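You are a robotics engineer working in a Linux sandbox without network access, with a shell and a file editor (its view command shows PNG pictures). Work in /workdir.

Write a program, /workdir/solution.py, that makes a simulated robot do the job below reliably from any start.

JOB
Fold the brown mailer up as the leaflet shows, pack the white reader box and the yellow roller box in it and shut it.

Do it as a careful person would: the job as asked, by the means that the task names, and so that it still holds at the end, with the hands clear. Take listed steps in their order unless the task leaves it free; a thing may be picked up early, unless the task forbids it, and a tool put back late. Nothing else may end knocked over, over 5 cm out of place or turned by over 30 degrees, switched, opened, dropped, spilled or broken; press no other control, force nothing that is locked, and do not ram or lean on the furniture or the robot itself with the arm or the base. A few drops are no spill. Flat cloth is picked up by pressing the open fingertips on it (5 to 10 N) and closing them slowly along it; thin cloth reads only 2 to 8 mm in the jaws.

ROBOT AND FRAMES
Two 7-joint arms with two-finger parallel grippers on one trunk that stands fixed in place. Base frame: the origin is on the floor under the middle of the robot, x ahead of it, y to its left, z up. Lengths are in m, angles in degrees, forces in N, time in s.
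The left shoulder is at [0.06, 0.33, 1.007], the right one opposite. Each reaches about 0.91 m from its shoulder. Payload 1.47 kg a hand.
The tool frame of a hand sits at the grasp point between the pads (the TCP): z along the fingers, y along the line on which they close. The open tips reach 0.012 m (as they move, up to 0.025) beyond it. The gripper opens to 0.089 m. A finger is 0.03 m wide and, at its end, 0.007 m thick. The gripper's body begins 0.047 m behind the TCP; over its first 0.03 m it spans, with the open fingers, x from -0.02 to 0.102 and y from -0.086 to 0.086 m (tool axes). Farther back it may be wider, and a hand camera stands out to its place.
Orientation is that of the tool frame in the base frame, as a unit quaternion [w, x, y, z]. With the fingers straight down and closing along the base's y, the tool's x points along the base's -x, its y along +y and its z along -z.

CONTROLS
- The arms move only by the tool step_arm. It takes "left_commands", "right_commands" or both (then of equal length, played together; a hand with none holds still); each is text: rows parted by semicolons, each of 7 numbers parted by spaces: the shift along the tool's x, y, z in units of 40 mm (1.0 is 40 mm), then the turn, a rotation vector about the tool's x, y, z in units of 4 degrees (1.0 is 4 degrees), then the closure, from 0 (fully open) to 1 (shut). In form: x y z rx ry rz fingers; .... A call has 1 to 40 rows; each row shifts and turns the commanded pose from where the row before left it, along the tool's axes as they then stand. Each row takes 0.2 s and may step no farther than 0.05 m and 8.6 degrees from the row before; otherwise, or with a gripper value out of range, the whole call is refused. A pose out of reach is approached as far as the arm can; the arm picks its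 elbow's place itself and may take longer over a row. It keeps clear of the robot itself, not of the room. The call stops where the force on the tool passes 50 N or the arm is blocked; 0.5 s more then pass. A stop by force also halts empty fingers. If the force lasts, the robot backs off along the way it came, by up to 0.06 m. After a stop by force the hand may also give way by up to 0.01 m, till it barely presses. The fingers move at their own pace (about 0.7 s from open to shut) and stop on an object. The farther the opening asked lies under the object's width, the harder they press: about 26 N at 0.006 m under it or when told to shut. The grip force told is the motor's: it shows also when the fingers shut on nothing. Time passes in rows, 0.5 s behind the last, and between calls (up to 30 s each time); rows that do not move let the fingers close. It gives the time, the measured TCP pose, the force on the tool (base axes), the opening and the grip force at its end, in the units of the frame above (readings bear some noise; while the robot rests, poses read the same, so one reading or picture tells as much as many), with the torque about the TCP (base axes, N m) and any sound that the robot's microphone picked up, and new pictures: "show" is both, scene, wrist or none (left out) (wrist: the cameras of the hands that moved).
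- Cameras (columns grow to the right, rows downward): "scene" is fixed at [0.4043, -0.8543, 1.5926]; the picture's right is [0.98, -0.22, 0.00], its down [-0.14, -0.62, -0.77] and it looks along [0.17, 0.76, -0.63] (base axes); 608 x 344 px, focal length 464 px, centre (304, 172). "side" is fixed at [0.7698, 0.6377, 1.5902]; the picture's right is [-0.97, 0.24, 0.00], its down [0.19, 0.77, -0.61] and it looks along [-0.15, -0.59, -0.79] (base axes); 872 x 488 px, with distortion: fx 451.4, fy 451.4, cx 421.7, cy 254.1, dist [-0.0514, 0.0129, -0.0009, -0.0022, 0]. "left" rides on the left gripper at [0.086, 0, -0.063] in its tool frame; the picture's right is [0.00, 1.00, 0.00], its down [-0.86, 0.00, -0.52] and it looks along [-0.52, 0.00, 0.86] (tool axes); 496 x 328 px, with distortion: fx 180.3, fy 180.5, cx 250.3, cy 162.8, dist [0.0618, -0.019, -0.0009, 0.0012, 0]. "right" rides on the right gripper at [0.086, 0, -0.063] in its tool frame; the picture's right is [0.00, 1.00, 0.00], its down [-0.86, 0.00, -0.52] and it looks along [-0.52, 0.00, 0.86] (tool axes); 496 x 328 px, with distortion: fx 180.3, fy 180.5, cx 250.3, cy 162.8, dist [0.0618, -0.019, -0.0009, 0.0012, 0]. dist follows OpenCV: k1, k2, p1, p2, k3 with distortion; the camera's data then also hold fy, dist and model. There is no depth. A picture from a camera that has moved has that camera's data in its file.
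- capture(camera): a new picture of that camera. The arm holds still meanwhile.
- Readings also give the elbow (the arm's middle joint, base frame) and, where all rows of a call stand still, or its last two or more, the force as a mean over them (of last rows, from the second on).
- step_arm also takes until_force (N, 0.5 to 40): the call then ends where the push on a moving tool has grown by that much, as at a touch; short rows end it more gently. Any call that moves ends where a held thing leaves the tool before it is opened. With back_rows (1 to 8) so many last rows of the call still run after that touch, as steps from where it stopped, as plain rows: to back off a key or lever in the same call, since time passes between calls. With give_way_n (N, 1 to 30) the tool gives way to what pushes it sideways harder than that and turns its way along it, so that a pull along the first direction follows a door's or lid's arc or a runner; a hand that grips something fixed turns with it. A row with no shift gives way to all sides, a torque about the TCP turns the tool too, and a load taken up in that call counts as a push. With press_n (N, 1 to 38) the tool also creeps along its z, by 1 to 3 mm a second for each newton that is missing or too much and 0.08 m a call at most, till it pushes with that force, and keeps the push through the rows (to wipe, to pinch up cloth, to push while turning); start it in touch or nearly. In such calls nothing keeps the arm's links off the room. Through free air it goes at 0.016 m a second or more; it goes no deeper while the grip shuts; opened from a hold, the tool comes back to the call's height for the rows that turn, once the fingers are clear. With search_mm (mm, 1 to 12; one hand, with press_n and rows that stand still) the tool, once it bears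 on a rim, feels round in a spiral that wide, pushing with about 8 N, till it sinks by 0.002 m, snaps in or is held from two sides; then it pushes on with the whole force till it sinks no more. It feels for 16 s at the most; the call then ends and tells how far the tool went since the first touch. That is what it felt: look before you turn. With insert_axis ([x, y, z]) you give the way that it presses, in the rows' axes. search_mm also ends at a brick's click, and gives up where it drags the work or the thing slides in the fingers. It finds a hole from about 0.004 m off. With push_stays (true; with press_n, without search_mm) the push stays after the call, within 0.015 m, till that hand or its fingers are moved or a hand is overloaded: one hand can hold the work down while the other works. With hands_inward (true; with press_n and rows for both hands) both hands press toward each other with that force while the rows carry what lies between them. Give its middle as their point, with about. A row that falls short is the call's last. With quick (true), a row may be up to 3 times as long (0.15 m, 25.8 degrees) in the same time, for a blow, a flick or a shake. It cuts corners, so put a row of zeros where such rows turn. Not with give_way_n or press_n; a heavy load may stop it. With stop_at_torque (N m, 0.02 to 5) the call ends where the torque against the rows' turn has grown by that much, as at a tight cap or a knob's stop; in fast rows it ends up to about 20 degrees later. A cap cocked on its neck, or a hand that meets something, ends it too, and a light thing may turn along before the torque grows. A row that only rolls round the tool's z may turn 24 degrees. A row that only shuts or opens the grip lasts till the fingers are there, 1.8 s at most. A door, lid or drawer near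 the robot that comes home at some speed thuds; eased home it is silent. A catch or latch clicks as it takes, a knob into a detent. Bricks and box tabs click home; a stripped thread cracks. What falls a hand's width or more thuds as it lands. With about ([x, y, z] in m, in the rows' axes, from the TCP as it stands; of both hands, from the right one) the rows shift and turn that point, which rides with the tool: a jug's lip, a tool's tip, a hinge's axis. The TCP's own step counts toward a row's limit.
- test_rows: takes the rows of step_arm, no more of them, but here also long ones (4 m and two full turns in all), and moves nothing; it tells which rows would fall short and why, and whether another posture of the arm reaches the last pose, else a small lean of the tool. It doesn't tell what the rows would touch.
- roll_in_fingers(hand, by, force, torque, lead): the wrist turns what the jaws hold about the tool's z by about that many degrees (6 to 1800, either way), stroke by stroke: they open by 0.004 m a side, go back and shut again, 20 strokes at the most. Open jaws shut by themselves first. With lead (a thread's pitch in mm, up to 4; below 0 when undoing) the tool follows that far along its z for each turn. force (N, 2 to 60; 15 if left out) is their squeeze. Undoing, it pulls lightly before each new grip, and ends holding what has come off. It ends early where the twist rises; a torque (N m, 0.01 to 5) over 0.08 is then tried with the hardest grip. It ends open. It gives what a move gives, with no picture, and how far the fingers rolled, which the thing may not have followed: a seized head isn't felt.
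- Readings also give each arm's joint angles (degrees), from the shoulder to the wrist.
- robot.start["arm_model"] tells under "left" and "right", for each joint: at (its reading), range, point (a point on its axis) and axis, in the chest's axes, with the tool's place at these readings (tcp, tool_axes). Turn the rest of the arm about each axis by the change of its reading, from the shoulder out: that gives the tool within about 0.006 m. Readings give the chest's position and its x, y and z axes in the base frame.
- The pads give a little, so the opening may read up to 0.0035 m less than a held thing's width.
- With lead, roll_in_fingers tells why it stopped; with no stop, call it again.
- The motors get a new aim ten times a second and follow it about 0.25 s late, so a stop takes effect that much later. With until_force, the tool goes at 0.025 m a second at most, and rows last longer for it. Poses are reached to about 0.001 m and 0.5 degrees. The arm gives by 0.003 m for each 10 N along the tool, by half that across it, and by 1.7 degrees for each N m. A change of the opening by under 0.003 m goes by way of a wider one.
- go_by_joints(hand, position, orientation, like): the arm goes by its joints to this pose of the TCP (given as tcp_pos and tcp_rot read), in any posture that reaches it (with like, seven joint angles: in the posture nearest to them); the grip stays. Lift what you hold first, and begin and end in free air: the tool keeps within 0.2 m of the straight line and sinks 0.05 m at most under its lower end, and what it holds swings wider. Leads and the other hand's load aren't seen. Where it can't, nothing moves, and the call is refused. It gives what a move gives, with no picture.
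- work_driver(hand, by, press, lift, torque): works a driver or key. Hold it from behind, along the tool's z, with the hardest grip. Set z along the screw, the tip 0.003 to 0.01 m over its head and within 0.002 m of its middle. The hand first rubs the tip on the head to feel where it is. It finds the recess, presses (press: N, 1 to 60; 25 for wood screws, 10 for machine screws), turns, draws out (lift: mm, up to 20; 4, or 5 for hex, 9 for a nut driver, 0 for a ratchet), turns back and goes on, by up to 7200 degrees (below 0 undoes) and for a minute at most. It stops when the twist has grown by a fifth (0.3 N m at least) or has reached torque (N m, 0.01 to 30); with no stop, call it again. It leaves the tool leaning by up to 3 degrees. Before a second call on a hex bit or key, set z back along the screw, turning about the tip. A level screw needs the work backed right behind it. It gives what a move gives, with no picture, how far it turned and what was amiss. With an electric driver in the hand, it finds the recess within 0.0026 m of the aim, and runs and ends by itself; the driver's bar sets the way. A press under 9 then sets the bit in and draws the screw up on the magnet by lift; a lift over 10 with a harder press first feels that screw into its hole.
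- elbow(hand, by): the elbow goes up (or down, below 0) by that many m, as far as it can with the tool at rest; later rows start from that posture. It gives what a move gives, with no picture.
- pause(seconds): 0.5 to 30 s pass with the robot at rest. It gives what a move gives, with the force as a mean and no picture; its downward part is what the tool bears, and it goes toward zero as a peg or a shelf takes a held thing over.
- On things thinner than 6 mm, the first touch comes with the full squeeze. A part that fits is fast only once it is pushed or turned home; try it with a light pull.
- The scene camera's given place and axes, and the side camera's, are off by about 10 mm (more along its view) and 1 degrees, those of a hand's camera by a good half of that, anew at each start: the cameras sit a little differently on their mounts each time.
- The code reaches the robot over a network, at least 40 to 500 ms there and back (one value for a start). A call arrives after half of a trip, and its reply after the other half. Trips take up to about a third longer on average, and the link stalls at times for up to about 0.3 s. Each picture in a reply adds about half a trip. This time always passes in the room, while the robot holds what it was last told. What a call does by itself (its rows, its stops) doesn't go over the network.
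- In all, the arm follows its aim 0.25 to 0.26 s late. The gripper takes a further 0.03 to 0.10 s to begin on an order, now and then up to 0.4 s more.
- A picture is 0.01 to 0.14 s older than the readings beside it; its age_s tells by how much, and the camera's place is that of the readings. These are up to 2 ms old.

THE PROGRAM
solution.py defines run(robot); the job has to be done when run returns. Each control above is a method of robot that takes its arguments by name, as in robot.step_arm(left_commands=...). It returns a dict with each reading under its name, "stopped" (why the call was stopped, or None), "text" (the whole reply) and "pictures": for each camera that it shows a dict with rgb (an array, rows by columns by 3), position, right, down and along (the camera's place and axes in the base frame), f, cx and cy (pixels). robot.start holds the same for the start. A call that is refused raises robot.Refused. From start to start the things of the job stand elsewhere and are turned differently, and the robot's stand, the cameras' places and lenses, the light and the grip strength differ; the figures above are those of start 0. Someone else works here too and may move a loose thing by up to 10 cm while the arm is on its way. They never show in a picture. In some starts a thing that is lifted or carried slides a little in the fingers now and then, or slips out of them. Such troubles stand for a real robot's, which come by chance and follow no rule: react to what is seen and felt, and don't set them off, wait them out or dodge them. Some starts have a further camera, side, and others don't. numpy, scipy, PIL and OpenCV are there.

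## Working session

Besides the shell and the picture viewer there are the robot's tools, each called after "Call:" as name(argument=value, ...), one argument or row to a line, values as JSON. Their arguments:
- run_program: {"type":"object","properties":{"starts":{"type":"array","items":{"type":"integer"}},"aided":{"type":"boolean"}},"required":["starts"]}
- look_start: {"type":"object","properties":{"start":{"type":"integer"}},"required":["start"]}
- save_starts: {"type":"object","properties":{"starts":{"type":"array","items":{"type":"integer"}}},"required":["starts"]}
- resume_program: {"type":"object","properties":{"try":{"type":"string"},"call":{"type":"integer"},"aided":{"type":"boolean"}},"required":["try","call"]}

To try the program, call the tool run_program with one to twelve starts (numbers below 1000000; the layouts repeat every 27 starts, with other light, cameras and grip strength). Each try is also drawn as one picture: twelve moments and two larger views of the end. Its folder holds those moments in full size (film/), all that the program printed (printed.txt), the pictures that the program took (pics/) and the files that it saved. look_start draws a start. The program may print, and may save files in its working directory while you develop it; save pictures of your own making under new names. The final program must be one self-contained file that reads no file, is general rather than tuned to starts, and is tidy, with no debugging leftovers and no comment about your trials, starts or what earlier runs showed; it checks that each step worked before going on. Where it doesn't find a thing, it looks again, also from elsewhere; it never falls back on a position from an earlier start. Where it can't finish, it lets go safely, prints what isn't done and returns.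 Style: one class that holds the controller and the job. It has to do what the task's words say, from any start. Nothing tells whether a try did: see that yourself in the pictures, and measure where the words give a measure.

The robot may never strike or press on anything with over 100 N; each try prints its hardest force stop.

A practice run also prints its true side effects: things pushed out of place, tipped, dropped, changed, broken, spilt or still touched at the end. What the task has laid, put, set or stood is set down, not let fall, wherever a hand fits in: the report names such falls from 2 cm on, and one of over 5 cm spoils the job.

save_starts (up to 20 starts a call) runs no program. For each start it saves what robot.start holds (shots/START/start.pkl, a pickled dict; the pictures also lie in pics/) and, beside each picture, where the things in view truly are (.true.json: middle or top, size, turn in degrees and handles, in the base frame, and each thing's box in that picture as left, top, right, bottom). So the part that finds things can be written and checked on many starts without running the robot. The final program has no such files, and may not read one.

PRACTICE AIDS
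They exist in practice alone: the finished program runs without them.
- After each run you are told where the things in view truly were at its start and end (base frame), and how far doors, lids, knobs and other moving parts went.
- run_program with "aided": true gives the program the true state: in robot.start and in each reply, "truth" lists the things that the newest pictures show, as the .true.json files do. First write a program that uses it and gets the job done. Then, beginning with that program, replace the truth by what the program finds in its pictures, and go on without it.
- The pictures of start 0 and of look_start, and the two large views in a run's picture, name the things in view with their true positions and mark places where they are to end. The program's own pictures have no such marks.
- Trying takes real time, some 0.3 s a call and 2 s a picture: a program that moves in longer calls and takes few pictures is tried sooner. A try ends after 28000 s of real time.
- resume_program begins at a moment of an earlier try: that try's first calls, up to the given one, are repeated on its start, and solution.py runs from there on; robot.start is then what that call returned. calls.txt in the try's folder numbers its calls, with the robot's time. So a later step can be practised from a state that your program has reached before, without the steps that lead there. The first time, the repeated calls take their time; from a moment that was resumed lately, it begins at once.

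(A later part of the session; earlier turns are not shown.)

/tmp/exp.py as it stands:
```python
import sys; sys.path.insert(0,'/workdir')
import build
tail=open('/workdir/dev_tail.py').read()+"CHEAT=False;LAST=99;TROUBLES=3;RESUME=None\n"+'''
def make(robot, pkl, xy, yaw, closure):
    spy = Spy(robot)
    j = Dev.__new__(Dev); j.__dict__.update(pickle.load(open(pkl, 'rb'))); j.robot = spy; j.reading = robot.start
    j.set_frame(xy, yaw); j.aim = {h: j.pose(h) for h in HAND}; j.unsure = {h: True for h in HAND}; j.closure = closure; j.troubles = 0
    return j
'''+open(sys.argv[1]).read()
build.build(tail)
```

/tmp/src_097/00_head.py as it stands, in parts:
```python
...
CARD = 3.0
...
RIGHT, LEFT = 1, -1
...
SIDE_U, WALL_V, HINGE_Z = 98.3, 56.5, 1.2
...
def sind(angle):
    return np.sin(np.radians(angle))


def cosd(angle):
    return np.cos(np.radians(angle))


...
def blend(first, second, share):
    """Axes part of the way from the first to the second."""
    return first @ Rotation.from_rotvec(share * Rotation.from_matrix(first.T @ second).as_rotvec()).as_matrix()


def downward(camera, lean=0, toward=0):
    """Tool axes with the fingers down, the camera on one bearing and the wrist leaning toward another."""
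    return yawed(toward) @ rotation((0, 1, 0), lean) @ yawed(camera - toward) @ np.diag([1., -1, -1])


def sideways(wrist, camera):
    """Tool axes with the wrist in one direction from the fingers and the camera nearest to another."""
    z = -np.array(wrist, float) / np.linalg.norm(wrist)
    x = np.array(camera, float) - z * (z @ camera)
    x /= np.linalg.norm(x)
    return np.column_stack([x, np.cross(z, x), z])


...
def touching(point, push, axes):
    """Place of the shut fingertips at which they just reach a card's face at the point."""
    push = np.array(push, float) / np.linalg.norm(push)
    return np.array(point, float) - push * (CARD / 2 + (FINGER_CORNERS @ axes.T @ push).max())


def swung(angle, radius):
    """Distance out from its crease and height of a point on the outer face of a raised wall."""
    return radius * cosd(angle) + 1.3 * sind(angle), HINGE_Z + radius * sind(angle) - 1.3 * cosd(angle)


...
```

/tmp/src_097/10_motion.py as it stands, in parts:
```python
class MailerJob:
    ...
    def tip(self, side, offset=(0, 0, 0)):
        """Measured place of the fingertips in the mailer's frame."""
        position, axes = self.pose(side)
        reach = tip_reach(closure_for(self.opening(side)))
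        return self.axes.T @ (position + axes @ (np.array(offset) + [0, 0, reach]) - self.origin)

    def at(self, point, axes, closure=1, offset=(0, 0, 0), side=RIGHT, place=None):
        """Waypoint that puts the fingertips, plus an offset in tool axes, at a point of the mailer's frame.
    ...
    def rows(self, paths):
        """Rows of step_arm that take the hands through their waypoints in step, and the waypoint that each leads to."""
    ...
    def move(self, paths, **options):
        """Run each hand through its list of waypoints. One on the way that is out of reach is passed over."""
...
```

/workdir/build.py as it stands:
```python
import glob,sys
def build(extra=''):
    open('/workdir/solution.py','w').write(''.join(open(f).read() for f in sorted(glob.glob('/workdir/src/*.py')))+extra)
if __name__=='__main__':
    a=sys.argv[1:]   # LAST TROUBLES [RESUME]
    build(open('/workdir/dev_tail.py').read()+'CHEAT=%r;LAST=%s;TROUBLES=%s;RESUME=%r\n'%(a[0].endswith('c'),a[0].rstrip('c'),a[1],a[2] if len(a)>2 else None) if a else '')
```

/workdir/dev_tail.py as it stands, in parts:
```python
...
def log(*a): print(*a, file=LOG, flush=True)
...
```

Call:
resume_program(
  try="097_start3012",
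  call=78,
  aided=true,
)

```text
start 3012: the program ran to its end; ended at 140 s after 4 calls; force stops 0; side effects: spares back is still touched; spares left inner is still touched; picture: runs/102_start3012/film.png
truly, at the start (base frame, m): brown mailer middle [0.482, 0.138, 0.741], turned -88.0 degrees; white reader box middle [0.618, -0.132, 0.749], turned -2.0 degrees; brown mailer inside top [0.486, 0.138, 0.743], turned -88.0 degrees; yellow roller box middle [0.704, 0.342, 0.749], turned -111.0 degrees; brown mailer right inner wall middle [0.49, -0.058, 0.741], turned to 0.0 degrees (shut 90.0, open 0.0); brown mailer right wall top middle [0.489, -0.025, 0.741], turned to 0.0 degrees (shut 90.0, open 0.0); brown mailer right outer wall middle [0.487, 0.009, 0.741], turned to -0.0 degrees (shut 90.0, open 0.0); brown mailer right front ear middle [0.401, 0.015, 0.741], turned to -0.0 degrees (shut 90.0, open 0.0); blue battery middle [0.489, -0.214, 0.749], turned -124.0 degrees; brown mailer right back ear middle [0.573, 0.022, 0.741], turned to 0.0 degrees (shut 90.0, open 0.0); green display box middle [0.381, -0.211, 0.749], turned -63.0 degrees; brown mailer left front ear middle [0.391, 0.254, 0.741], turned to -0.0 degrees (shut 90.0, open 0.0); brown mailer left outer wall middle [0.476, 0.267, 0.741], turned to -0.0 degrees (shut 90.0, open 0.0); brown mailer left wall top middle [0.475, 0.301, 0.741], turned to 0.0 degrees (shut 90.0, open 0.0); brown mailer left inner wall middle [0.473, 0.334, 0.741], turned to 0.0 degrees (shut 90.0, open 0.0); brown mailer front wall middle [0.395, 0.134, 0.741], turned to 0.0 degrees (shut 90.0, open 0.0)
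truly, at the end (base frame, m): brown mailer middle [0.44, 0.073, 0.741], turned -91.0 degrees; white reader box middle [0.618, -0.132, 0.749], turned -2.0 degrees; brown mailer inside top [0.444, 0.073, 0.743], turned -91.0 degrees; yellow roller box middle [0.704, 0.342, 0.749], turned -111.0 degrees; brown mailer left inner wall middle [0.444, 0.269, 0.741], turned to 0.1 degrees (shut 90.0, open 0.0); brown mailer left wall top middle [0.443, 0.236, 0.741], turned to -0.1 degrees (shut 90.0, open 0.0); brown mailer right back ear middle [0.475, -0.047, 0.763], turned to -8.4 degrees (shut 90.0, open 0.0); brown mailer left outer wall middle [0.443, 0.202, 0.741], turned to -0.0 degrees (shut 90.0, open 0.0); brown mailer right lid wing middle [0.394, -0.035, 0.793], turned to 1.1 degrees (shut 90.0, open 0.0); brown mailer back wall middle [0.473, 0.073, 0.761], turned to 141.1 degrees (shut 90.0, open 0.0); brown mailer right outer wall middle [0.438, -0.056, 0.741], turned to 0.0 degrees (shut 90.0, open 0.0); brown mailer left back ear middle [0.478, 0.192, 0.763], turned to -8.4 degrees (shut 90.0, open 0.0); brown mailer lid middle [0.396, 0.074, 0.794], turned to 24.3 degrees (shut 90.0, open 0.0); brown mailer right front ear middle [0.372, -0.046, 0.769], turned to -0.6 degrees (shut 90.0, open 0.0); brown mailer left front ear middle [0.376, 0.194, 0.769], turned to -0.6 degrees (shut 90.0, open 0.0); brown mailer right wall top middle [0.438, -0.09, 0.742], turned to 0.0 degrees (shut 90.0, open 0.0)
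truly, parts that move: brown mailer right inner wall turns from 90 (shut) to 0 (open) degrees: 0 at the start, 0 to 0 on the way, 0 at the end; brown mailer right wall top turns from 90 (shut) to 0 (open) degrees: 0 at the start, 0 to 0 on the way, 0 at the end; brown mailer right outer wall turns from 90 (shut) to 0 (open) degrees: -0 at the start, -0 to -0 on the way, 0 at the end; brown mailer right front ear turns from 90 (shut) to 0 (open) degrees: -0 at the start, -0.6 to -0 on the way, -0.6 at the end; brown mailer right back ear turns from 90 (shut) to 0 (open) degrees: 0 at the start, -8.4 to 0.1 on the way, -8.4 at the end; brown mailer left front ear turns from 90 (shut) to 0 (open) degrees: -0 at the start, -0.6 to -0 on the way, -0.6 at the end; brown mailer left outer wall turns from 90 (shut) to 0 (open) degrees: -0 at the start, -0 to -0 on the way, -0 at the end; brown mailer left wall top turns from 90 (shut) to 0 (open) degrees: 0 at the start, -0.1 to 0 on the way, -0.1 at the end
['left_tcp_pos: [0.4444, 0.2802, 0.7605]', 'left_force: [-2.7, -2.5, 23.6]', 'left_grip_force: 11.5', 'right_tcp_pos: [0.4668, 0.0004, 0.8018]', 'right_force: [2.4, -0.4, 12.6]', 'right_grip_force: 20.6', 'chest position: [-0.0005, -0.0003, 1.007]']
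{'left inner wall': 0.1, 'left wall top': -0.1, 'right back ear': -7.9, 'left outer wall': -0.0, 'right lid wing': 1.1, 'back wall': 140.9, 'right outer wall': 0.0, 'left back ear': -7.9, 'lid': 24.3, 'left front ear': -0.6, 'right front ear': -0.6, 'right wall top': 0.0}
([0.44, 0.073, 0.741], -91.0, 0)
```

```bash
cd /workdir; cat src/10_motion.py; grep -n "def look" -A48 src/20_vision.py; grep -n "def check" -A16 src/20_vision.py; sed -n 1,30p src/70_shut.py
```

```text
class MailerJob:
    """Controller of both arms and the steps of the job. A step that goes wrong raises RuntimeError."""

    def __init__(self, robot):
        self.robot = robot
        self.reading = robot.start
        self.arms = robot.start['arm_model']
        self.chest = np.array(robot.start['chest position']) * 1000
        self.aim = {side: self.pose(side) for side in HAND}
        self.unsure = {side: False for side in HAND}
        self.closure = {side: 0.0 for side in HAND}
        self.mount = {hand: np.zeros(6) for hand in HAND.values()}
        self.casts = {hand: [] for hand in HAND.values()}
        self.holds = {side: None for side in HAND}
        self.clicks = self.mishaps = 0
        self.angle = {name: 0.0 for name in PANELS}
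        self.boxes = {name: None for name in GOODS}
        self.blocked = self.reserved = np.zeros(self.bench_grid(5).shape[:2], bool)
        self.set_frame((450, 0), -90)

    # ---------------------------------------------------------------- frames and readings

    def set_frame(self, middle, yaw):
        self.origin = np.array([middle[0], middle[1], BENCH])
        self.yaw = yaw
        self.axes = yawed(yaw)

    def pose(self, side):
        w, x, y, z = self.reading[HAND[side] + '_tcp_rot']
        return np.array(self.reading[HAND[side] + '_tcp_pos']) * 1000, Rotation.from_quat([x, y, z, w]).as_matrix()

    def opening(self, side):
        return self.reading[HAND[side] + '_opening'] * 1000

    def force(self, side):
        return self.axes.T @ self.reading[HAND[side] + '_force']

    def tip(self, side, offset=(0, 0, 0)):
        """Measured place of the fingertips in the mailer's frame."""
        position, axes = self.pose(side)
        reach = tip_reach(closure_for(self.opening(side)))
        return self.axes.T @ (position + axes @ (np.array(offset) + [0, 0, reach]) - self.origin)

    def at(self, point, axes, closure=1, offset=(0, 0, 0), side=RIGHT, place=None):
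        """Waypoint that puts the fingertips, plus an offset in tool axes, at a point of the mailer's frame.

        With side LEFT everything is mirrored, so that one description serves both halves.
        With a place (x, y and yaw) the mailer is thought to lie there."""
        x, y, yaw = (*self.origin[:2], self.yaw) if place is None else place
        frame, flip = yawed(yaw) @ np.diag([side, 1, 1]), np.diag([1, side, 1])
        axes = frame @ axes @ flip
        reach = flip @ offset + [0, 0, tip_reach(closure)]
        return (x, y, BENCH) + frame @ point - axes @ reach, axes, closure

    def here(self, side, shift=(0, 0, 0), closure=None):
        """The hand's present aim, shifted in the mailer's frame."""
        position, axes = self.aim[side]
        return position + self.axes @ shift, axes, self.closure[side] if closure is None else closure

    def shifted(self, waypoint, shift):
        return waypoint[0] + self.axes @ shift, waypoint[1], waypoint[2]

    def turned(self, waypoint, point, axis, angle):
        """The waypoint turned about a line of the mailer's frame."""
        turn = rotation(self.axes @ axis, angle)
        pivot = self.origin + self.axes @ point
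        return pivot + turn @ (waypoint[0] - pivot), turn @ waypoint[1], waypoint[2]

    # ---------------------------------------------------------------- arm model

    def chain(self, side, joints):
        """TCP, tool axes, and a point and the direction of each joint's axis."""
        arm = self.arms[HAND[side]]
        turn, shift, points, directions = np.eye(3), np.zeros(3), [], []
        for point, axis, rest, joint in zip(arm['point'], arm['axis'], arm['at'], joints):
            point, axis = np.array(point) * 1000 + self.chest, np.array(axis) / np.linalg.norm(axis)
            points.append(turn @ point + shift)
            directions.append(turn @ axis)
            step = rotation(axis, joint - rest)
            shift, turn = shift + turn @ (point - step @ point), turn @ step
        tcp = turn @ (np.array(arm['tcp']) * 1000 + self.chest) + shift
        return tcp, turn @ np.array(arm['tool_axes']).T, np.array(points), np.array(directions)

    def shoulder(self, side):
        return np.array(self.arms[HAND[side]]['point'][0]) * 1000 + self.chest

    def outward(self, side):
        """Level direction from the shoulder to the hand."""
        way = (self.aim[side][0] - self.shoulder(side)) * (1, 1, 0)
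        return way / np.linalg.norm(way)

    def posture(self, side, waypoint):
        """Joint angles for a waypoint with the elbow up and the wrist bent down, and by how much they miss it."""
        arm = self.arms[HAND[side]]
        low, high = np.array(arm['range']).T + [[3], [-3]]
        low[5] = 0
        toward = waypoint[0] - self.shoulder(side)
        bearing = np.sign(arm['axis'][0][2]) * np.degrees(np.arctan2(toward[1], toward[0]))
        best = None
        for roll in (0, -115, 115):
            joints = np.array([bearing, 25, 0, 90, 0, 55, roll], float)
            for step in range(30):
                tcp, axes, points, directions = self.chain(side, joints)
                error = np.r_[waypoint[0] - tcp, 200 * Rotation.from_matrix(waypoint[1] @ axes.T).as_rotvec()]
                jacobian = np.vstack([np.cross(directions, tcp - points).T, 200 * directions.T])
                jacobian[:, 2] = 0
                change = np.degrees(np.linalg.solve(jacobian.T @ jacobian + 100 * np.eye(7), jacobian.T @ error))
                joints = np.clip(joints + change * min(1, 25 / (np.abs(change).max() + 1e-9)), low, high)
                if np.abs(change).max() < 0.02:
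                    break
            miss = np.linalg.norm(error)
            if best is None or miss < best[1]:
                best = joints, miss
            if miss < 0.5:
                break
        return best

    # ---------------------------------------------------------------- motion

    def note(self, reading):
        self.reading = reading
        self.clicks += sum(line.count('click') for line in reading['text'].split('\n') if line.startswith('heard'))

    def rows(self, paths):
        """Rows of step_arm that take the hands through their waypoints in step, and the waypoint that each leads to."""
        rows, goals = {side: [] for side in paths}, []
        now = {side: self.aim[side] for side in paths}
        for index in range(max(map(len, paths.values()))):
            goal = {side: path[min(index, len(path) - 1)] for side, path in paths.items()}
            shift = {side: goal[side][0] - now[side][0] for side in paths}
            turn = {side: Rotation.from_matrix(now[side][1].T @ goal[side][1]).as_rotvec(degrees=True)
                    for side in paths}
            count = 1
            for side in paths:
                rolls = np.linalg.norm(turn[side][:2]) < 1e-4 and np.linalg.norm(shift[side]) < 1e-4
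                need = max(np.linalg.norm(shift[side]) / 40, np.linalg.norm(turn[side]) / (23.5 if rolls else 8.5))
                count = max(count, int(np.ceil(need - 1e-6)))
            for side in paths:
                axes = now[side][1]
                for _ in range(count):
                    row = [*(axes.T @ shift[side] / count / 40), *(turn[side] / count / 4), goal[side][2]]
                    rows[side].append(' '.join('%.5f' % number for number in row))
                    axes = axes @ Rotation.from_rotvec(turn[side] / count, degrees=True).as_matrix()
            now = goal
            goals += [index] * count
        return rows, goals

    def move(self, paths, **options):
        """Run each hand through its list of waypoints. One on the way that is out of reach is passed over."""
        rows, goals = self.rows(paths)
        for first in range(0, len(goals), 40):
            commands = {HAND[side] + '_commands': ';'.join(lines[first:first + 40]) for side, lines in rows.items()}
            self.note(self.robot.step_arm(**commands, **options))
            stopped, short = self.reading['stopped'], re.search(r'out of reach\D*(\d+)', self.reading['text'])
            if stopped or short:
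                break
        for side, path in paths.items():
            position, axes = self.pose(side)
            push = np.array(self.reading[HAND[side] + '_force'])
            self.closure[side] = path[-1][2]
            if stopped or short or 'press_n' in options:
                strain = push / ARM_STIFFNESS + ARM_SHOVE * push[2] * self.outward(side)
                self.aim[side], self.unsure[side] = (position - strain, axes), True
            elif self.unsure[side] and np.linalg.norm(push) < 2:
                self.aim[side], self.unsure[side] = (position, axes), False
            else:
                self.aim[side] = path[-1][:2]
        if stopped and 'held thing left' in stopped:
            self.move({side: self.rest_of(side, path) for side, path in paths.items()}, **options)
        elif stopped and 'until_force' not in options:
            raise RuntimeError('the arm was stopped: ' + stopped)
        elif short and not stopped:
            following = goals[first + int(short.group(1)) - 1] + 1
            if following <= goals[-1]:
                self.move({side: path[following:] or path[-1:] for side, path in paths.items()}, **options)
            elif any(np.linalg.norm(path[-1][0] - self.aim[side][0]) > 35 for side, path in paths.items()):
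                raise RuntimeError('the arm cannot reach far enough')

    def strokes(self, side, *paths):
        """Run a hand through several paths. It lags behind its aim, so it meets a turning point only at an end."""
        for path in paths:
            self.move({side: path})

    def rest_of(self, side, path):
        """The part of a path that lies ahead of the hand."""
        distances = [np.linalg.norm(waypoint[0] - self.aim[side][0]) for waypoint in path]
        return path[int(np.argmin(distances)):]

    def swing(self, side, waypoint):
        """Go to a waypoint in free air by the joints, which also unwinds the wrist."""
        x, y, z, w = Rotation.from_matrix(waypoint[1]).as_quat()
        try:
            self.note(self.robot.go_by_joints(hand=HAND[side], position=(waypoint[0] / 1000).tolist(),
                                              orientation=[float(w), float(x), float(y), float(z)],
                                              like=self.posture(side, waypoint)[0].tolist()))
        except self.robot.Refused as refusal:
            raise RuntimeError('the %s arm found no way: %s' % (HAND[side], refusal))
        self.aim[side], self.unsure[side] = self.pose(side), False
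        if self.reading['stopped']:
            raise RuntimeError('the arm was stopped: ' + self.reading['stopped'])

    def push(self, side, newtons, direction, waypoints, **options):
        """Creep in a direction of the mailer's frame till the hand pushes with that force."""
        axis = self.aim[side][1].T @ self.axes @ direction
        self.move({side: waypoints}, press_n=newtons, insert_axis=axis.tolist(), **options)

    def press(self, side, newtons, rows=6, want=None):
        """Press down and stay so. A pressing arm also shoves away from its shoulder, which is made up for.

        With want, the sideways force on the hand is then trimmed to that."""
        trim = -ARM_SHOVE * newtons * self.axes.T @ self.outward(side)
        if want is not None:
            trim[:2] -= 0.5 * np.array(want)
        shares = np.interp(range(rows), [1, rows - 3], [0, 1])
        self.push(side, newtons, (0, 0, -1), [self.here(side, trim * share) for share in shares], push_stays=True)
        for _ in range(0 if want is None else 2):
            excess = self.force(side)[:2] - want
            if np.linalg.norm(excess) < 5:
                break
            self.push(side, newtons, (0, 0, -1), [self.here(side, np.r_[0.45 * excess, 0])] * 3, push_stays=True)

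    def settle(self, side, height, offset=(0, 0, 0)):
        """Bring the fingertips to a height more exactly than a plain move does."""
        for _ in range(3):
            error = height - self.tip(side, offset)[2]
            if abs(error) < 0.25:
                break
            self.move({side: [self.here(side, (0, 0, error))]})

    # ---------------------------------------------------------------- lid

    def lid_lean(self):
        return np.clip(self.angle['back wall'] + self.angle['lid'] - 90, -5, 15)

    def fold_tuck_flap(self):
        """Pinch the tuck flap from the side and turn it far over."""
        def pinching(angle, u, closure):
            crease = on_lid(lean, 0, LID)
            return self.turned(self.at(crease + (u, 0, 28), sideways((1, 0, 0), (0, 0, -1)), closure),
                               crease, (1, 0, 0), lean + angle)

        self.hold_side_wall(LEFT)
        self.ready(RIGHT, 0)
        self.look()
        lean, start = self.lid_lean(), self.angle['tuck flap']
        self.swing(RIGHT, pinching(start, 200, 0.5))
        self.move({RIGHT: [pinching(start, u, closure) for u, closure in ((110, 0.5), (66, 0.5), (66, 1), (66, 1))]})
        self.check_grip(RIGHT, 'tuck flap')
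        self.move({RIGHT: [pinching(angle, 66, 1) for angle in np.linspace(start, 110, 15)]})
        self.check_grip(RIGHT, 'tuck flap')
        self.move({RIGHT: [pinching(angle, 66, 1) for angle in np.linspace(102, 60, 6)]
                   + [pinching(60, u, 0.7) for u in (66, 66, 160)] + [pinching(30, 200, 1)]})
        self.angle['tuck flap'] = 54
        self.ready(RIGHT, 0)

    def fold_wing(self, side):
        """Sweep a wing of the lid far in."""
        def behind(angle, shift=(0, 0, 0)):
```

```bash
cd /workdir; cat > /tmp/e1.py <<'E'
def run(robot):
    self = j = make(robot, '/workdir/runs/099_start3012/stage2.pkl', (440.5, 73), -91, {1: 1, -1: 0.2})
    low, high = sideways((0.77, 0, 0.64), (-1, 0, 0)), sideways((0.88, 0.15, 0.45), (-0.3, 0, 1))
    def behind(angle, radius, u, axes):
        out, height = swung(angle, radius)
        return self.at(touching((u, WALL_V + out, height), (0, -sind(angle), cosd(angle)), axes)
                       + CARD / 2 * np.array([0, -sind(angle), cosd(angle)]), axes)
    def over(angle):
        axes = blend(high, downward(180, 28, 45), np.interp(angle, [95, 135], [0, 1]))
        return behind(angle, np.interp(angle, [75, 95, 115, 135, 145], [180, 150, 100, 60, 52]), 62, axes)
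    path = [behind(angle, 182, 66, blend(low, high, min((angle - 18) / 24, 1))) for angle in range(25, 66, 10)] + [over(angle) for angle in (*range(75, 136, 10), 140, 145, 149)]
    for w in path:
        self.move({RIGHT: [w]}, show='scene')
E
python /tmp/exp.py /tmp/e1.py
```

```text
(no output)
```

Call:
resume_program(
  try="097_start3012",
  call=77,
  aided=true,
)

```text
start 3012: the program ran to its end; ended at 150 s after 15 calls; force stops 0; side effects: spares back is still touched; spares left inner is still touched; picture: runs/103_start3012/film.png
truly, at the start (base frame, m): brown mailer middle [0.482, 0.138, 0.741], turned -88.0 degrees; white reader box middle [0.618, -0.132, 0.749], turned -2.0 degrees; brown mailer inside top [0.486, 0.138, 0.743], turned -88.0 degrees; yellow roller box middle [0.704, 0.342, 0.749], turned -111.0 degrees; brown mailer right inner wall middle [0.49, -0.058, 0.741], turned to 0.0 degrees (shut 90.0, open 0.0); brown mailer right wall top middle [0.489, -0.025, 0.741], turned to 0.0 degrees (shut 90.0, open 0.0); brown mailer right outer wall middle [0.487, 0.009, 0.741], turned to -0.0 degrees (shut 90.0, open 0.0); brown mailer right front ear middle [0.401, 0.015, 0.741], turned to -0.0 degrees (shut 90.0, open 0.0); blue battery middle [0.489, -0.214, 0.749], turned -124.0 degrees; brown mailer right back ear middle [0.573, 0.022, 0.741], turned to 0.0 degrees (shut 90.0, open 0.0); green display box middle [0.381, -0.211, 0.749], turned -63.0 degrees; brown mailer left front ear middle [0.391, 0.254, 0.741], turned to -0.0 degrees (shut 90.0, open 0.0); brown mailer left outer wall middle [0.476, 0.267, 0.741], turned to -0.0 degrees (shut 90.0, open 0.0); brown mailer left wall top middle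 [0.475, 0.301, 0.741], turned to 0.0 degrees (shut 90.0, open 0.0); brown mailer left inner wall middle [0.473, 0.334, 0.741], turned to 0.0 degrees (shut 90.0, open 0.0); brown mailer front wall middle [0.395, 0.134, 0.741], turned to 0.0 degrees (shut 90.0, open 0.0)
truly, at the end (base frame, m): brown mailer middle [0.44, 0.073, 0.741], turned -91.0 degrees; white reader box middle [0.618, -0.132, 0.749], turned -2.0 degrees; brown mailer inside top [0.444, 0.073, 0.743], turned -91.0 degrees; yellow roller box middle [0.704, 0.342, 0.749], turned -111.0 degrees; brown mailer left inner wall middle [0.444, 0.269, 0.741], turned to 0.1 degrees (shut 90.0, open 0.0); brown mailer left wall top middle [0.443, 0.236, 0.741], turned to -0.1 degrees (shut 90.0, open 0.0); brown mailer right back ear middle [0.474, -0.047, 0.762], turned to -7.3 degrees (shut 90.0, open 0.0); brown mailer right lid wing middle [0.403, -0.036, 0.814], turned to 0.2 degrees (shut 90.0, open 0.0); brown mailer back wall middle [0.473, 0.073, 0.761], turned to 140.6 degrees (shut 90.0, open 0.0); brown mailer left outer wall middle [0.442, 0.202, 0.741], turned to -0.0 degrees (shut 90.0, open 0.0); brown mailer right outer wall middle [0.438, -0.056, 0.741], turned to 0.0 degrees (shut 90.0, open 0.0); brown mailer lid middle [0.406, 0.074, 0.814], turned to 1.9 degrees (shut 90.0, open 0.0); brown mailer left back ear middle [0.478, 0.192, 0.762], turned to -7.4 degrees (shut 90.0, open 0.0); brown mailer left front ear middle [0.376, 0.194, 0.769], turned to -0.6 degrees (shut 90.0, open 0.0); brown mailer right front ear middle [0.372, -0.045, 0.769], turned to -0.6 degrees (shut 90.0, open 0.0); brown mailer right wall top middle [0.437, -0.09, 0.742], turned to -0.0 degrees (shut 90.0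, open 0.0)
truly, parts that move: brown mailer right inner wall turns from 90 (shut) to 0 (open) degrees: 0 at the start, 0 to 0 on the way, 0 at the end; brown mailer right wall top turns from 90 (shut) to 0 (open) degrees: 0 at the start, 0 to 0 on the way, -0 at the end; brown mailer right outer wall turns from 90 (shut) to 0 (open) degrees: -0 at the start, -0 to 0.1 on the way, 0 at the end; brown mailer right front ear turns from 90 (shut) to 0 (open) degrees: -0 at the start, -0.6 to -0 on the way, -0.6 at the end; brown mailer right back ear turns from 90 (shut) to 0 (open) degrees: 0 at the start, -7.3 to 0.1 on the way, -7.3 at the end; brown mailer left front ear turns from 90 (shut) to 0 (open) degrees: -0 at the start, -0.6 to -0 on the way, -0.6 at the end; brown mailer left outer wall turns from 90 (shut) to 0 (open) degrees: -0 at the start, -0 to 2.3 on the way, -0 at the end; brown mailer left wall top turns from 90 (shut) to 0 (open) degrees: 0 at the start, -0.2 to 2.7 on the way, -0.1 at the end
```

```bash
cd /workdir; d=$(ls -d runs/* | tail -1); echo $d; cut -c1-190 $d/log.txt; ls $d/pics | grep png | tr '\n' ' '
```

```text
runs/103_start3012
 135.6 run:1796 R [ 67.1 229.9  59.3] 0 F[ 0.8 -0.9  0.6] L [-205.8    0.4    3.2] 74 F[ 2.2 -3.  25. ] G20,11 low2 lfe-1 bw24
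 136.4 run:1796 R [ 64.9 217.3  87.6] 0 F[-0.4 -0.4 -1.3] L [-205.8    0.4    3.2] 74 F[ 2.7 -4.5 25.1] G20,11 liw1 lwt1 low2 lfe-1 lid2 bw30
 137.3 run:1796 R [ 64.6 198.5 113.6] 0 F[-1.2  0.4  0.4] L [-205.8    0.5    3.2] 74 F[ 2.1 -2.2 24.3] G20,11 liw1 lwt2 low2 lfe-1 lid4 bw37
 138.3 run:1796 R [ 65.5 175.5 138.7] 0 F[-0.8  0.7 -0.7] L [-205.8    0.5    3.1] 74 F[ 2.6 -2.4 24.9] G20,11 liw2 lwt2 low2 lfe-1 lid6 llw1
 139.2 run:1796 R [ 64.8 148.9 156.4] 0 F[-0.1  0.6 -0.3] L [-205.8    0.5    3.1] 74 F[ 2.2 -3.5 24.7] G20,11 liw2 lwt2 low2 lfe-1 lid8 llw1
 140.1 run:1796 R [ 61.1 119.3 172.4] 0 F[2.1 1.3 0.6] L [-205.8    0.4    3.2] 74 F[ 2.5 -3.3 24.4] G20,11 liw1 lwt3 low2 lfe-1 lid9 llw1
 140.9 run:1796 R [ 58.7  84.6 166. ] 0 F[-0.3  1.  -0.5] L [-205.8    0.5    3.2] 74 F[ 1.5 -3.4 23.8] G21,11 lwt1 low2 lid8 lbe-1 lfe-1 llw1
 141.8 run:1796 R [ 59.3  55.6 152.6] 0 F[-0.3  0.8  0.2] L [-205.9    0.5    3.3] 74 F[ 2.5 -3.9 24.5] G20,11 lid8 lbe-1 lfe-1 llw1 bw90
 143.8 run:1796 R [ 58.5  37.  126.1] 0 F[0.8 1.7 0.5] L [-205.8    0.4    3.2] 74 F[ 2.4 -4.1 24.9] G21,11 lid6 lbe-1 lfe-1 bw101 llw1
 144.9 run:1796 R [57.9 24.2 96.5] 0 F[ 0.7  2.1 -0.5] L [-205.8    0.5    3.3] 74 F[ 1.3 -2.7 22.5] G20,11 lid5 lbe-1 lfe-1 bw113 llw1
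 146.0 run:1796 R [59.3 18.6 72. ] 0 F[0.5 0.3 2.3] L [-205.9    0.3    3.2] 74 F[ 1.  -2.8 25.2] G20,12 lid4 lbe-1 bw124 lfe-1 rfe-1 llw1
 147.0 run:1796 R [60.6 20.2 49.5] 0 F[-0.5  1.6  1.6] L [-205.9    0.3    3.2] 74 F[ 2.7 -3.1 25.2] G20,11 bw134 lid2 lbe-1 lfe-1 rfe-1 llw1
 147.9 run:1796 R [60.2 20.6 45.3] 0 F[0.8 0.8 5.2] L [-205.9    0.3    3.2] 74 F[ 1.  -2.4 24.9] G20,11 rbe-1 bw136 lid2 lbe-1 lfe-1 rfe-1
 148.8 run:1796 R [60.1 20.7 41.5] 0 F[-0.7  2.3  7.7] L [-205.9    0.3    3.2] 74 F[ 0.8 -3.3 25.2] G20,12 rbe-4 bw138 lid2 lbe-4 lfe-1 rfe-1
 149.6 run:1796 R [59.9 19.8 39.6] 0 F[0.8 3.7 8.8] L [-205.9    0.3    3.2] 74 F[ 0.9 -3.6 24.3] G20,11 rbe-7 bw140 lid2 lbe-7 lfe-1 rfe-1
098_scene.png 099_scene.png 100_scene.png 101_scene.png 102_scene.png 103_scene.png 104_scene.png 105_scene.png 106_scene.png 107_scene.png 108_scene.png 109_scene.png 110_scene.png 111_scene.png 112_scene.png 
```

```bash
cd /workdir; cat > /tmp/e0.py <<'E'
def run(robot):
    self = j = make(robot, '/workdir/runs/099_start3012/stage2.pkl', (440.5, 73), -91, {1: 1, -1: 0.2})
    low, high = sideways((0.77, 0, 0.64), (-1, 0, 0)), sideways((0.88, 0.15, 0.45), (-0.3, 0, 1))
    def behind(angle, radius, u, axes):
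        out, height = swung(angle, radius)
        return self.at(touching((u, WALL_V + out, height), (0, -sind(angle), cosd(angle)), axes)
                       + CARD / 2 * np.array([0, -sind(angle), cosd(angle)]), axes)
    def over(angle):
        axes = blend(high, downward(180, 28, 45), np.interp(angle, [95, 135], [0, 1]))
        return behind(angle, np.interp(angle, [75, 95, 115, 135, 145], [180, 150, 100, 60, 52]), 62, axes)
    S = STEP
    path = [behind(angle, 182, 66, blend(low, high, min((angle - 18) / 24, 1))) for angle in np.arange(25, 65.1, S)] + [over(angle) for angle in np.arange(65 + S, 95.1, S)]
    self.move({RIGHT: path}, show='scene')
    self.move({RIGHT: [over(angle) for angle in (*range(105, 136, 10), 140, 145, 149)]}, show='scene')
E
sed 's/= STEP/= 10/' /tmp/e0.py > /tmp/e1.py; python /tmp/exp.py /tmp/e1.py
```

```text
(no output)
```

Call:
resume_program(
  try="097_start3012",
  call=77,
  aided=true,
)

```text
start 3012: the program ran to its end; ended at 140 s after 2 calls; force stops 0; side effects: spares back is still touched; spares left inner is still touched; picture: runs/104_start3012/film.png
truly, at the start (base frame, m): brown mailer middle [0.482, 0.138, 0.741], turned -88.0 degrees; white reader box middle [0.618, -0.132, 0.749], turned -2.0 degrees; brown mailer inside top [0.486, 0.138, 0.743], turned -88.0 degrees; yellow roller box middle [0.704, 0.342, 0.749], turned -111.0 degrees; brown mailer right inner wall middle [0.49, -0.058, 0.741], turned to 0.0 degrees (shut 90.0, open 0.0); brown mailer right wall top middle [0.489, -0.025, 0.741], turned to 0.0 degrees (shut 90.0, open 0.0); brown mailer right outer wall middle [0.487, 0.009, 0.741], turned to -0.0 degrees (shut 90.0, open 0.0); brown mailer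 right front ear middle [0.401, 0.015, 0.741], turned to -0.0 degrees (shut 90.0, open 0.0); blue battery middle [0.489, -0.214, 0.749], turned -124.0 degrees; brown mailer right back ear middle [0.573, 0.022, 0.741], turned to 0.0 degrees (shut 90.0, open 0.0); green display box middle [0.381, -0.211, 0.749], turned -63.0 degrees; brown mailer left front ear middle [0.391, 0.254, 0.741], turned to -0.0 degrees (shut 90.0, open 0.0); brown mailer left outer wall middle [0.476, 0.267, 0.741], turned to -0.0 degrees (shut 90.0, open 0.0); brown mailer left wall top middle [0.475, 0.301, 0.741], turned to 0.0 degrees (shut 90.0, open 0.0); brown mailer left inner wall middle [0.473, 0.334, 0.741], turned to 0.0 degrees (shut 90.0, open 0.0); brown mailer front wall middle [0.395, 0.134, 0.741], turned to 0.0 degrees (shut 90.0, open 0.0)
truly, at the end (base frame, m): brown mailer middle [0.44, 0.073, 0.741], turned -91.0 degrees; white reader box middle [0.618, -0.132, 0.749], turned -2.0 degrees; brown mailer inside top [0.444, 0.073, 0.743], turned -91.0 degrees; yellow roller box middle [0.704, 0.342, 0.749], turned -111.0 degrees; brown mailer left inner wall middle [0.444, 0.269, 0.741], turned to 0.1 degrees (shut 90.0, open 0.0); brown mailer left wall top middle [0.443, 0.236, 0.741], turned to -0.1 degrees (shut 90.0, open 0.0); brown mailer right back ear middle [0.474, -0.047, 0.762], turned to -5.5 degrees (shut 90.0, open 0.0); brown mailer back wall middle [0.473, 0.073, 0.761], turned to 139.9 degrees (shut 90.0, open 0.0); brown mailer right lid wing middle [0.405, -0.036, 0.815], turned to 0.6 degrees (shut 90.0, open 0.0); brown mailer left outer wall middle [0.442, 0.202, 0.741], turned to -0.0 degrees (shut 90.0, open 0.0); brown mailer lid middle [0.407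, 0.074, 0.815], turned to 1.8 degrees (shut 90.0, open 0.0); brown mailer right outer wall middle [0.438, -0.056, 0.741], turned to 0.0 degrees (shut 90.0, open 0.0); brown mailer left back ear middle [0.478, 0.192, 0.762], turned to -5.5 degrees (shut 90.0, open 0.0); brown mailer left front ear middle [0.376, 0.194, 0.769], turned to -0.5 degrees (shut 90.0, open 0.0); brown mailer right front ear middle [0.372, -0.046, 0.769], turned to -0.6 degrees (shut 90.0, open 0.0); brown mailer left lid wing middle [0.408, 0.183, 0.815], turned to 0.7 degrees (shut 90.0, open 0.0)
truly, parts that move: brown mailer right inner wall turns from 90 (shut) to 0 (open) degrees: 0 at the start, 0 to 0 on the way, 0 at the end; brown mailer right wall top turns from 90 (shut) to 0 (open) degrees: 0 at the start, 0 to 0 on the way, 0 at the end; brown mailer right outer wall turns from 90 (shut) to 0 (open) degrees: -0 at the start, -0 to -0 on the way, 0 at the end; brown mailer right front ear turns from 90 (shut) to 0 (open) degrees: -0 at the start, -0.6 to -0 on the way, -0.6 at the end; brown mailer right back ear turns from 90 (shut) to 0 (open) degrees: 0 at the start, -5.5 to 0.1 on the way, -5.5 at the end; brown mailer left front ear turns from 90 (shut) to 0 (open) degrees: -0 at the start, -0.6 to -0 on the way, -0.5 at the end; brown mailer left outer wall turns from 90 (shut) to 0 (open) degrees: -0 at the start, -0 to -0 on the way, -0 at the end; brown mailer left wall top turns from 90 (shut) to 0 (open) degrees: 0 at the start, -0.1 to 0 on the way, -0.1 at the end
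```

```bash
cd /workdir; d=$(ls -d runs/* | tail -1); echo $d; cut -c1-190 $d/log.txt; sed 's/= STEP/= 5/' /tmp/e0.py > /tmp/e1.py; python /tmp/exp.py /tmp/e1.py
```

```text
runs/104_start3012
 137.0 run:1796 R [ 65.4  55.7 153.5] 0 F[0.8 0.1 1.2] L [-205.8    0.4    3.1] 74 F[ 2.  -2.9 24.9] G20,11 rlw1 lid8 lbe-1 llw1 bw90
 139.9 run:1797 R [56.7 21.  39.4] 0 F[-2.3  4.1 11.4] L [-205.7    0.5    3.1] 74 F[ 2.4 -2.6 23.2] G20,11 rbe-5 bw140 rlw1 lid2 lbe-5 rfe-1 llw1
```

Call:
resume_program(
  try="097_start3012",
  call=77,
  aided=true,
)

```text
start 3012: the program ran to its end; ended at 141 s after 2 calls; force stops 0; side effects: spares back is still touched; spares left inner is still touched; picture: runs/105_start3012/film.png
truly, at the start (base frame, m): brown mailer middle [0.482, 0.138, 0.741], turned -88.0 degrees; white reader box middle [0.618, -0.132, 0.749], turned -2.0 degrees; brown mailer inside top [0.486, 0.138, 0.743], turned -88.0 degrees; yellow roller box middle [0.704, 0.342, 0.749], turned -111.0 degrees; brown mailer right inner wall middle [0.49, -0.058, 0.741], turned to 0.0 degrees (shut 90.0, open 0.0); brown mailer right wall top middle [0.489, -0.025, 0.741], turned to 0.0 degrees (shut 90.0, open 0.0); brown mailer right outer wall middle [0.487, 0.009, 0.741], turned to -0.0 degrees (shut 90.0, open 0.0); brown mailer right front ear middle [0.401, 0.015, 0.741], turned to -0.0 degrees (shut 90.0, open 0.0); blue battery middle [0.489, -0.214, 0.749], turned -124.0 degrees; brown mailer right back ear middle [0.573, 0.022, 0.741], turned to 0.0 degrees (shut 90.0, open 0.0); green display box middle [0.381, -0.211, 0.749], turned -63.0 degrees; brown mailer left front ear middle [0.391, 0.254, 0.741], turned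 to -0.0 degrees (shut 90.0, open 0.0); brown mailer left outer wall middle [0.476, 0.267, 0.741], turned to -0.0 degrees (shut 90.0, open 0.0); brown mailer left wall top middle [0.475, 0.301, 0.741], turned to 0.0 degrees (shut 90.0, open 0.0); brown mailer left inner wall middle [0.473, 0.334, 0.741], turned to 0.0 degrees (shut 90.0, open 0.0); brown mailer front wall middle [0.395, 0.134, 0.741], turned to 0.0 degrees (shut 90.0, open 0.0)
truly, at the end (base frame, m): brown mailer middle [0.44, 0.073, 0.741], turned -91.0 degrees; white reader box middle [0.618, -0.132, 0.749], turned -2.0 degrees; brown mailer inside top [0.444, 0.073, 0.743], turned -91.0 degrees; yellow roller box middle [0.704, 0.342, 0.749], turned -111.0 degrees; brown mailer left inner wall middle [0.444, 0.269, 0.741], turned to 0.1 degrees (shut 90.0, open 0.0); brown mailer left wall top middle [0.443, 0.236, 0.741], turned to -0.1 degrees (shut 90.0, open 0.0); brown mailer right back ear middle [0.474, -0.047, 0.762], turned to -4.4 degrees (shut 90.0, open 0.0); brown mailer right lid wing middle [0.406, -0.036, 0.817], turned to 0.2 degrees (shut 90.0, open 0.0); brown mailer left outer wall middle [0.442, 0.202, 0.742], turned to -0.0 degrees (shut 90.0, open 0.0); brown mailer back wall middle [0.474, 0.073, 0.762], turned to 139.1 degrees (shut 90.0, open 0.0); brown mailer right outer wall middle [0.438, -0.056, 0.741], turned to 0.0 degrees (shut 90.0, open 0.0); brown mailer left back ear middle [0.478, 0.192, 0.762], turned to -4.4 degrees (shut 90.0, open 0.0); brown mailer lid middle [0.408, 0.074, 0.816], turned to 1.7 degrees (shut 90.0, open 0.0); brown mailer left front ear middle [0.376, 0.194, 0.769], turned to -0.5 degrees (shut 90.0, open 0.0); brown mailer right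 front ear middle [0.372, -0.046, 0.769], turned to -0.6 degrees (shut 90.0, open 0.0); brown mailer right wall top middle [0.438, -0.09, 0.742], turned to -0.0 degrees (shut 90.0, open 0.0)
truly, parts that move: brown mailer right inner wall turns from 90 (shut) to 0 (open) degrees: 0 at the start, 0 to 0 on the way, 0 at the end; brown mailer right wall top turns from 90 (shut) to 0 (open) degrees: 0 at the start, 0 to 0 on the way, -0 at the end; brown mailer right outer wall turns from 90 (shut) to 0 (open) degrees: -0 at the start, -0 to -0 on the way, 0 at the end; brown mailer right front ear turns from 90 (shut) to 0 (open) degrees: -0 at the start, -0.6 to -0 on the way, -0.6 at the end; brown mailer right back ear turns from 90 (shut) to 0 (open) degrees: 0 at the start, -4.4 to 0.1 on the way, -4.4 at the end; brown mailer left front ear turns from 90 (shut) to 0 (open) degrees: -0 at the start, -0.6 to -0 on the way, -0.5 at the end; brown mailer left outer wall turns from 90 (shut) to 0 (open) degrees: -0 at the start, -0 to -0 on the way, -0 at the end; brown mailer left wall top turns from 90 (shut) to 0 (open) degrees: 0 at the start, -0.1 to 0 on the way, -0.1 at the end
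```

```bash
cd /workdir; d=$(ls -d runs/* | tail -1); echo $d; cut -c1-190 $d/log.txt
```

```text
runs/105_start3012
 138.2 run:1796 R [ 60.9  53.5 152.1] 0 F[-0.1  1.4  0.1] L [-205.8    0.5    3.1] 74 F[ 2.8 -3.5 24.1] G20,12 lid8 llw1 bw91
 141.1 run:1797 R [62.3 22.3 39.2] 0 F[-2.1  3.9  9.3] L [-205.8    0.5    3.1] 74 F[ 2.5 -2.6 23.3] G20,11 rbe-4 bw139 lbe-4 lid2 rfe-1
```

```bash
cd /workdir; python - <<'E'
s=open('/tmp/e0.py').read()
s=s[:s.index("    S = STEP")]+'''    log(self.tip(RIGHT))
    path = [behind(angle, 182, 66, blend(low, high, min((angle - 18) / 24, 1))) for angle in range(25, 66, 10)] + [over(angle) for angle in (*range(75, 136, 10), 140, 145, 149) if angle <= END]
    log(self.rows({RIGHT: path})[1])
    self.move({RIGHT: path}, show='both')
    log(self.reading['right_joint angles'], self.reading['right_elbow'])
'''
open('/tmp/e00.py','w').write(s)
E
sed 's/<= END/<= 149/' /tmp/e00.py > /tmp/e1.py; python /tmp/exp.py /tmp/e1.py
```

```text
(no output)
```

Call:
resume_program(
  try="097_start3012",
  call=77,
  aided=true,
)

```text
start 3012: the program ran to its end; ended at 139 s after 1 calls; force stops 0; side effects: spares back is still touched; spares left inner is still touched; picture: runs/106_start3012/film.png
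truly, at the start (base frame, m): brown mailer middle [0.482, 0.138, 0.741], turned -88.0 degrees; white reader box middle [0.618, -0.132, 0.749], turned -2.0 degrees; brown mailer inside top [0.486, 0.138, 0.743], turned -88.0 degrees; yellow roller box middle [0.704, 0.342, 0.749], turned -111.0 degrees; brown mailer right inner wall middle [0.49, -0.058, 0.741], turned to 0.0 degrees (shut 90.0, open 0.0); brown mailer right wall top middle [0.489, -0.025, 0.741], turned to 0.0 degrees (shut 90.0, open 0.0); brown mailer right outer wall middle [0.487, 0.009, 0.741], turned to -0.0 degrees (shut 90.0, open 0.0); brown mailer right front ear middle [0.401, 0.015, 0.741], turned to -0.0 degrees (shut 90.0, open 0.0); blue battery middle [0.489, -0.214, 0.749], turned -124.0 degrees; brown mailer right back ear middle [0.573, 0.022, 0.741], turned to 0.0 degrees (shut 90.0, open 0.0); green display box middle [0.381, -0.211, 0.749], turned -63.0 degrees; brown mailer left front ear middle [0.391, 0.254, 0.741], turned to -0.0 degrees (shut 90.0, open 0.0); brown mailer left outer wall middle [0.476, 0.267, 0.741], turned to -0.0 degrees (shut 90.0, open 0.0); brown mailer left wall top middle [0.475, 0.301, 0.741], turned to 0.0 degrees (shut 90.0, open 0.0); brown mailer left inner wall middle [0.473, 0.334, 0.741], turned to 0.0 degrees (shut 90.0, open 0.0); brown mailer front wall middle [0.395, 0.134, 0.741], turned to 0.0 degrees (shut 90.0, open 0.0)
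truly, at the end (base frame, m): brown mailer middle [0.44, 0.073, 0.741], turned -91.0 degrees; white reader box middle [0.618, -0.132, 0.749], turned -2.0 degrees; brown mailer inside top [0.444, 0.073, 0.743], turned -91.0 degrees; yellow roller box middle [0.704, 0.342, 0.749], turned -111.0 degrees; brown mailer left inner wall middle [0.444, 0.269, 0.741], turned to 0.1 degrees (shut 90.0, open 0.0); brown mailer left wall top middle [0.443, 0.236, 0.741], turned to -0.1 degrees (shut 90.0, open 0.0); brown mailer right back ear middle [0.474, -0.047, 0.762], turned to -5.4 degrees (shut 90.0, open 0.0); brown mailer right lid wing middle [0.405, -0.036, 0.815], turned to 0.6 degrees (shut 90.0, open 0.0); brown mailer left outer wall middle [0.442, 0.202, 0.741], turned to -0.0 degrees (shut 90.0, open 0.0); brown mailer back wall middle [0.473, 0.073, 0.761], turned to 139.9 degrees (shut 90.0, open 0.0); brown mailer right outer wall middle [0.438, -0.056, 0.741], turned to 0.0 degrees (shut 90.0, open 0.0); brown mailer lid middle [0.407, 0.074, 0.815], turned to 1.9 degrees (shut 90.0, open 0.0); brown mailer left back ear middle [0.478, 0.192, 0.762], turned to -5.5 degrees (shut 90.0, open 0.0); brown mailer left front ear middle [0.376, 0.194, 0.769], turned to -0.5 degrees (shut 90.0, open 0.0); brown mailer right front ear middle [0.372, -0.046, 0.769], turned to -0.6 degrees (shut 90.0, open 0.0); brown mailer right wall top middle [0.438, -0.09, 0.741], turned to 0.0 degrees (shut 90.0, open 0.0)
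truly, parts that move: brown mailer right inner wall turns from 90 (shut) to 0 (open) degrees: 0 at the start, 0 to 0 on the way, 0 at the end; brown mailer right wall top turns from 90 (shut) to 0 (open) degrees: 0 at the start, 0 to 0 on the way, 0 at the end; brown mailer right outer wall turns from 90 (shut) to 0 (open) degrees: -0 at the start, -0 to -0 on the way, 0 at the end; brown mailer right front ear turns from 90 (shut) to 0 (open) degrees: -0 at the start, -0.6 to -0 on the way, -0.6 at the end; brown mailer right back ear turns from 90 (shut) to 0 (open) degrees: 0 at the start, -5.4 to 0.1 on the way, -5.4 at the end; brown mailer left front ear turns from 90 (shut) to 0 (open) degrees: -0 at the start, -0.6 to -0 on the way, -0.5 at the end; brown mailer left outer wall turns from 90 (shut) to 0 (open) degrees: -0 at the start, -0 to -0 on the way, -0 at the end; brown mailer left wall top turns from 90 (shut) to 0 (open) degrees: 0 at the start, -0.1 to 0 on the way, -0.1 at the end
```

```bash
cd /workdir; d=$(ls -d runs/* | tail -1); echo $d; cut -c1-190 $d/log.txt
```

```text
runs/106_start3012
[ 77.9 228.6  32.4]
[0, 1, 2, 3, 4, 5, 6, 7, 8, 8, 9, 9, 10, 10, 11, 11, 12, 13, 14]
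 139.0 run:1797 R [62.2 19.4 41.1] 0 F[ 1.   2.8 12.3] L [-205.7    0.5    3.1] 74 F[ 2.1 -2.7 24.7] G20,11 rbe-5 rlw1 bw140 lid2 lbe-5 rfe-1
[29.1, 28.6, 0.8, 108.4, 32.8, 55.0, -81.2] [0.2231, -0.2372, 1.24]
```

```bash
cd /workdir; python - <<'E'
s=open('/tmp/e00.py').read()
s=s.replace("(440.5, 73), -91,","(XX, YY), YAW,").replace("    log(self.tip(RIGHT))\n","    log(self.tip(RIGHT), self.tip(LEFT), Rotation.from_matrix(self.aim[RIGHT][1] @ self.at((76,228,33), low)[1].T).as_rotvec(degrees=True))\n    self.aim[RIGHT] = self.at((76,228,33), low)[:2]; self.unsure[RIGHT] = False\n")
s=s.replace("log(self.reading['right_joint angles'],","log(self.reading['right_tcp_pos'], self.reading['right_tcp_rot'], self.reading['right_joint angles'],")
open('/tmp/e00.py','w').write(s)
E
sed 's/<= END/<= 149/; s/XX/441/; s/YY/71.1/; s/YAW/-91/' /tmp/e00.py > /tmp/e1.py; python /tmp/exp.py /tmp/e1.py
```

```text
(no output)
```

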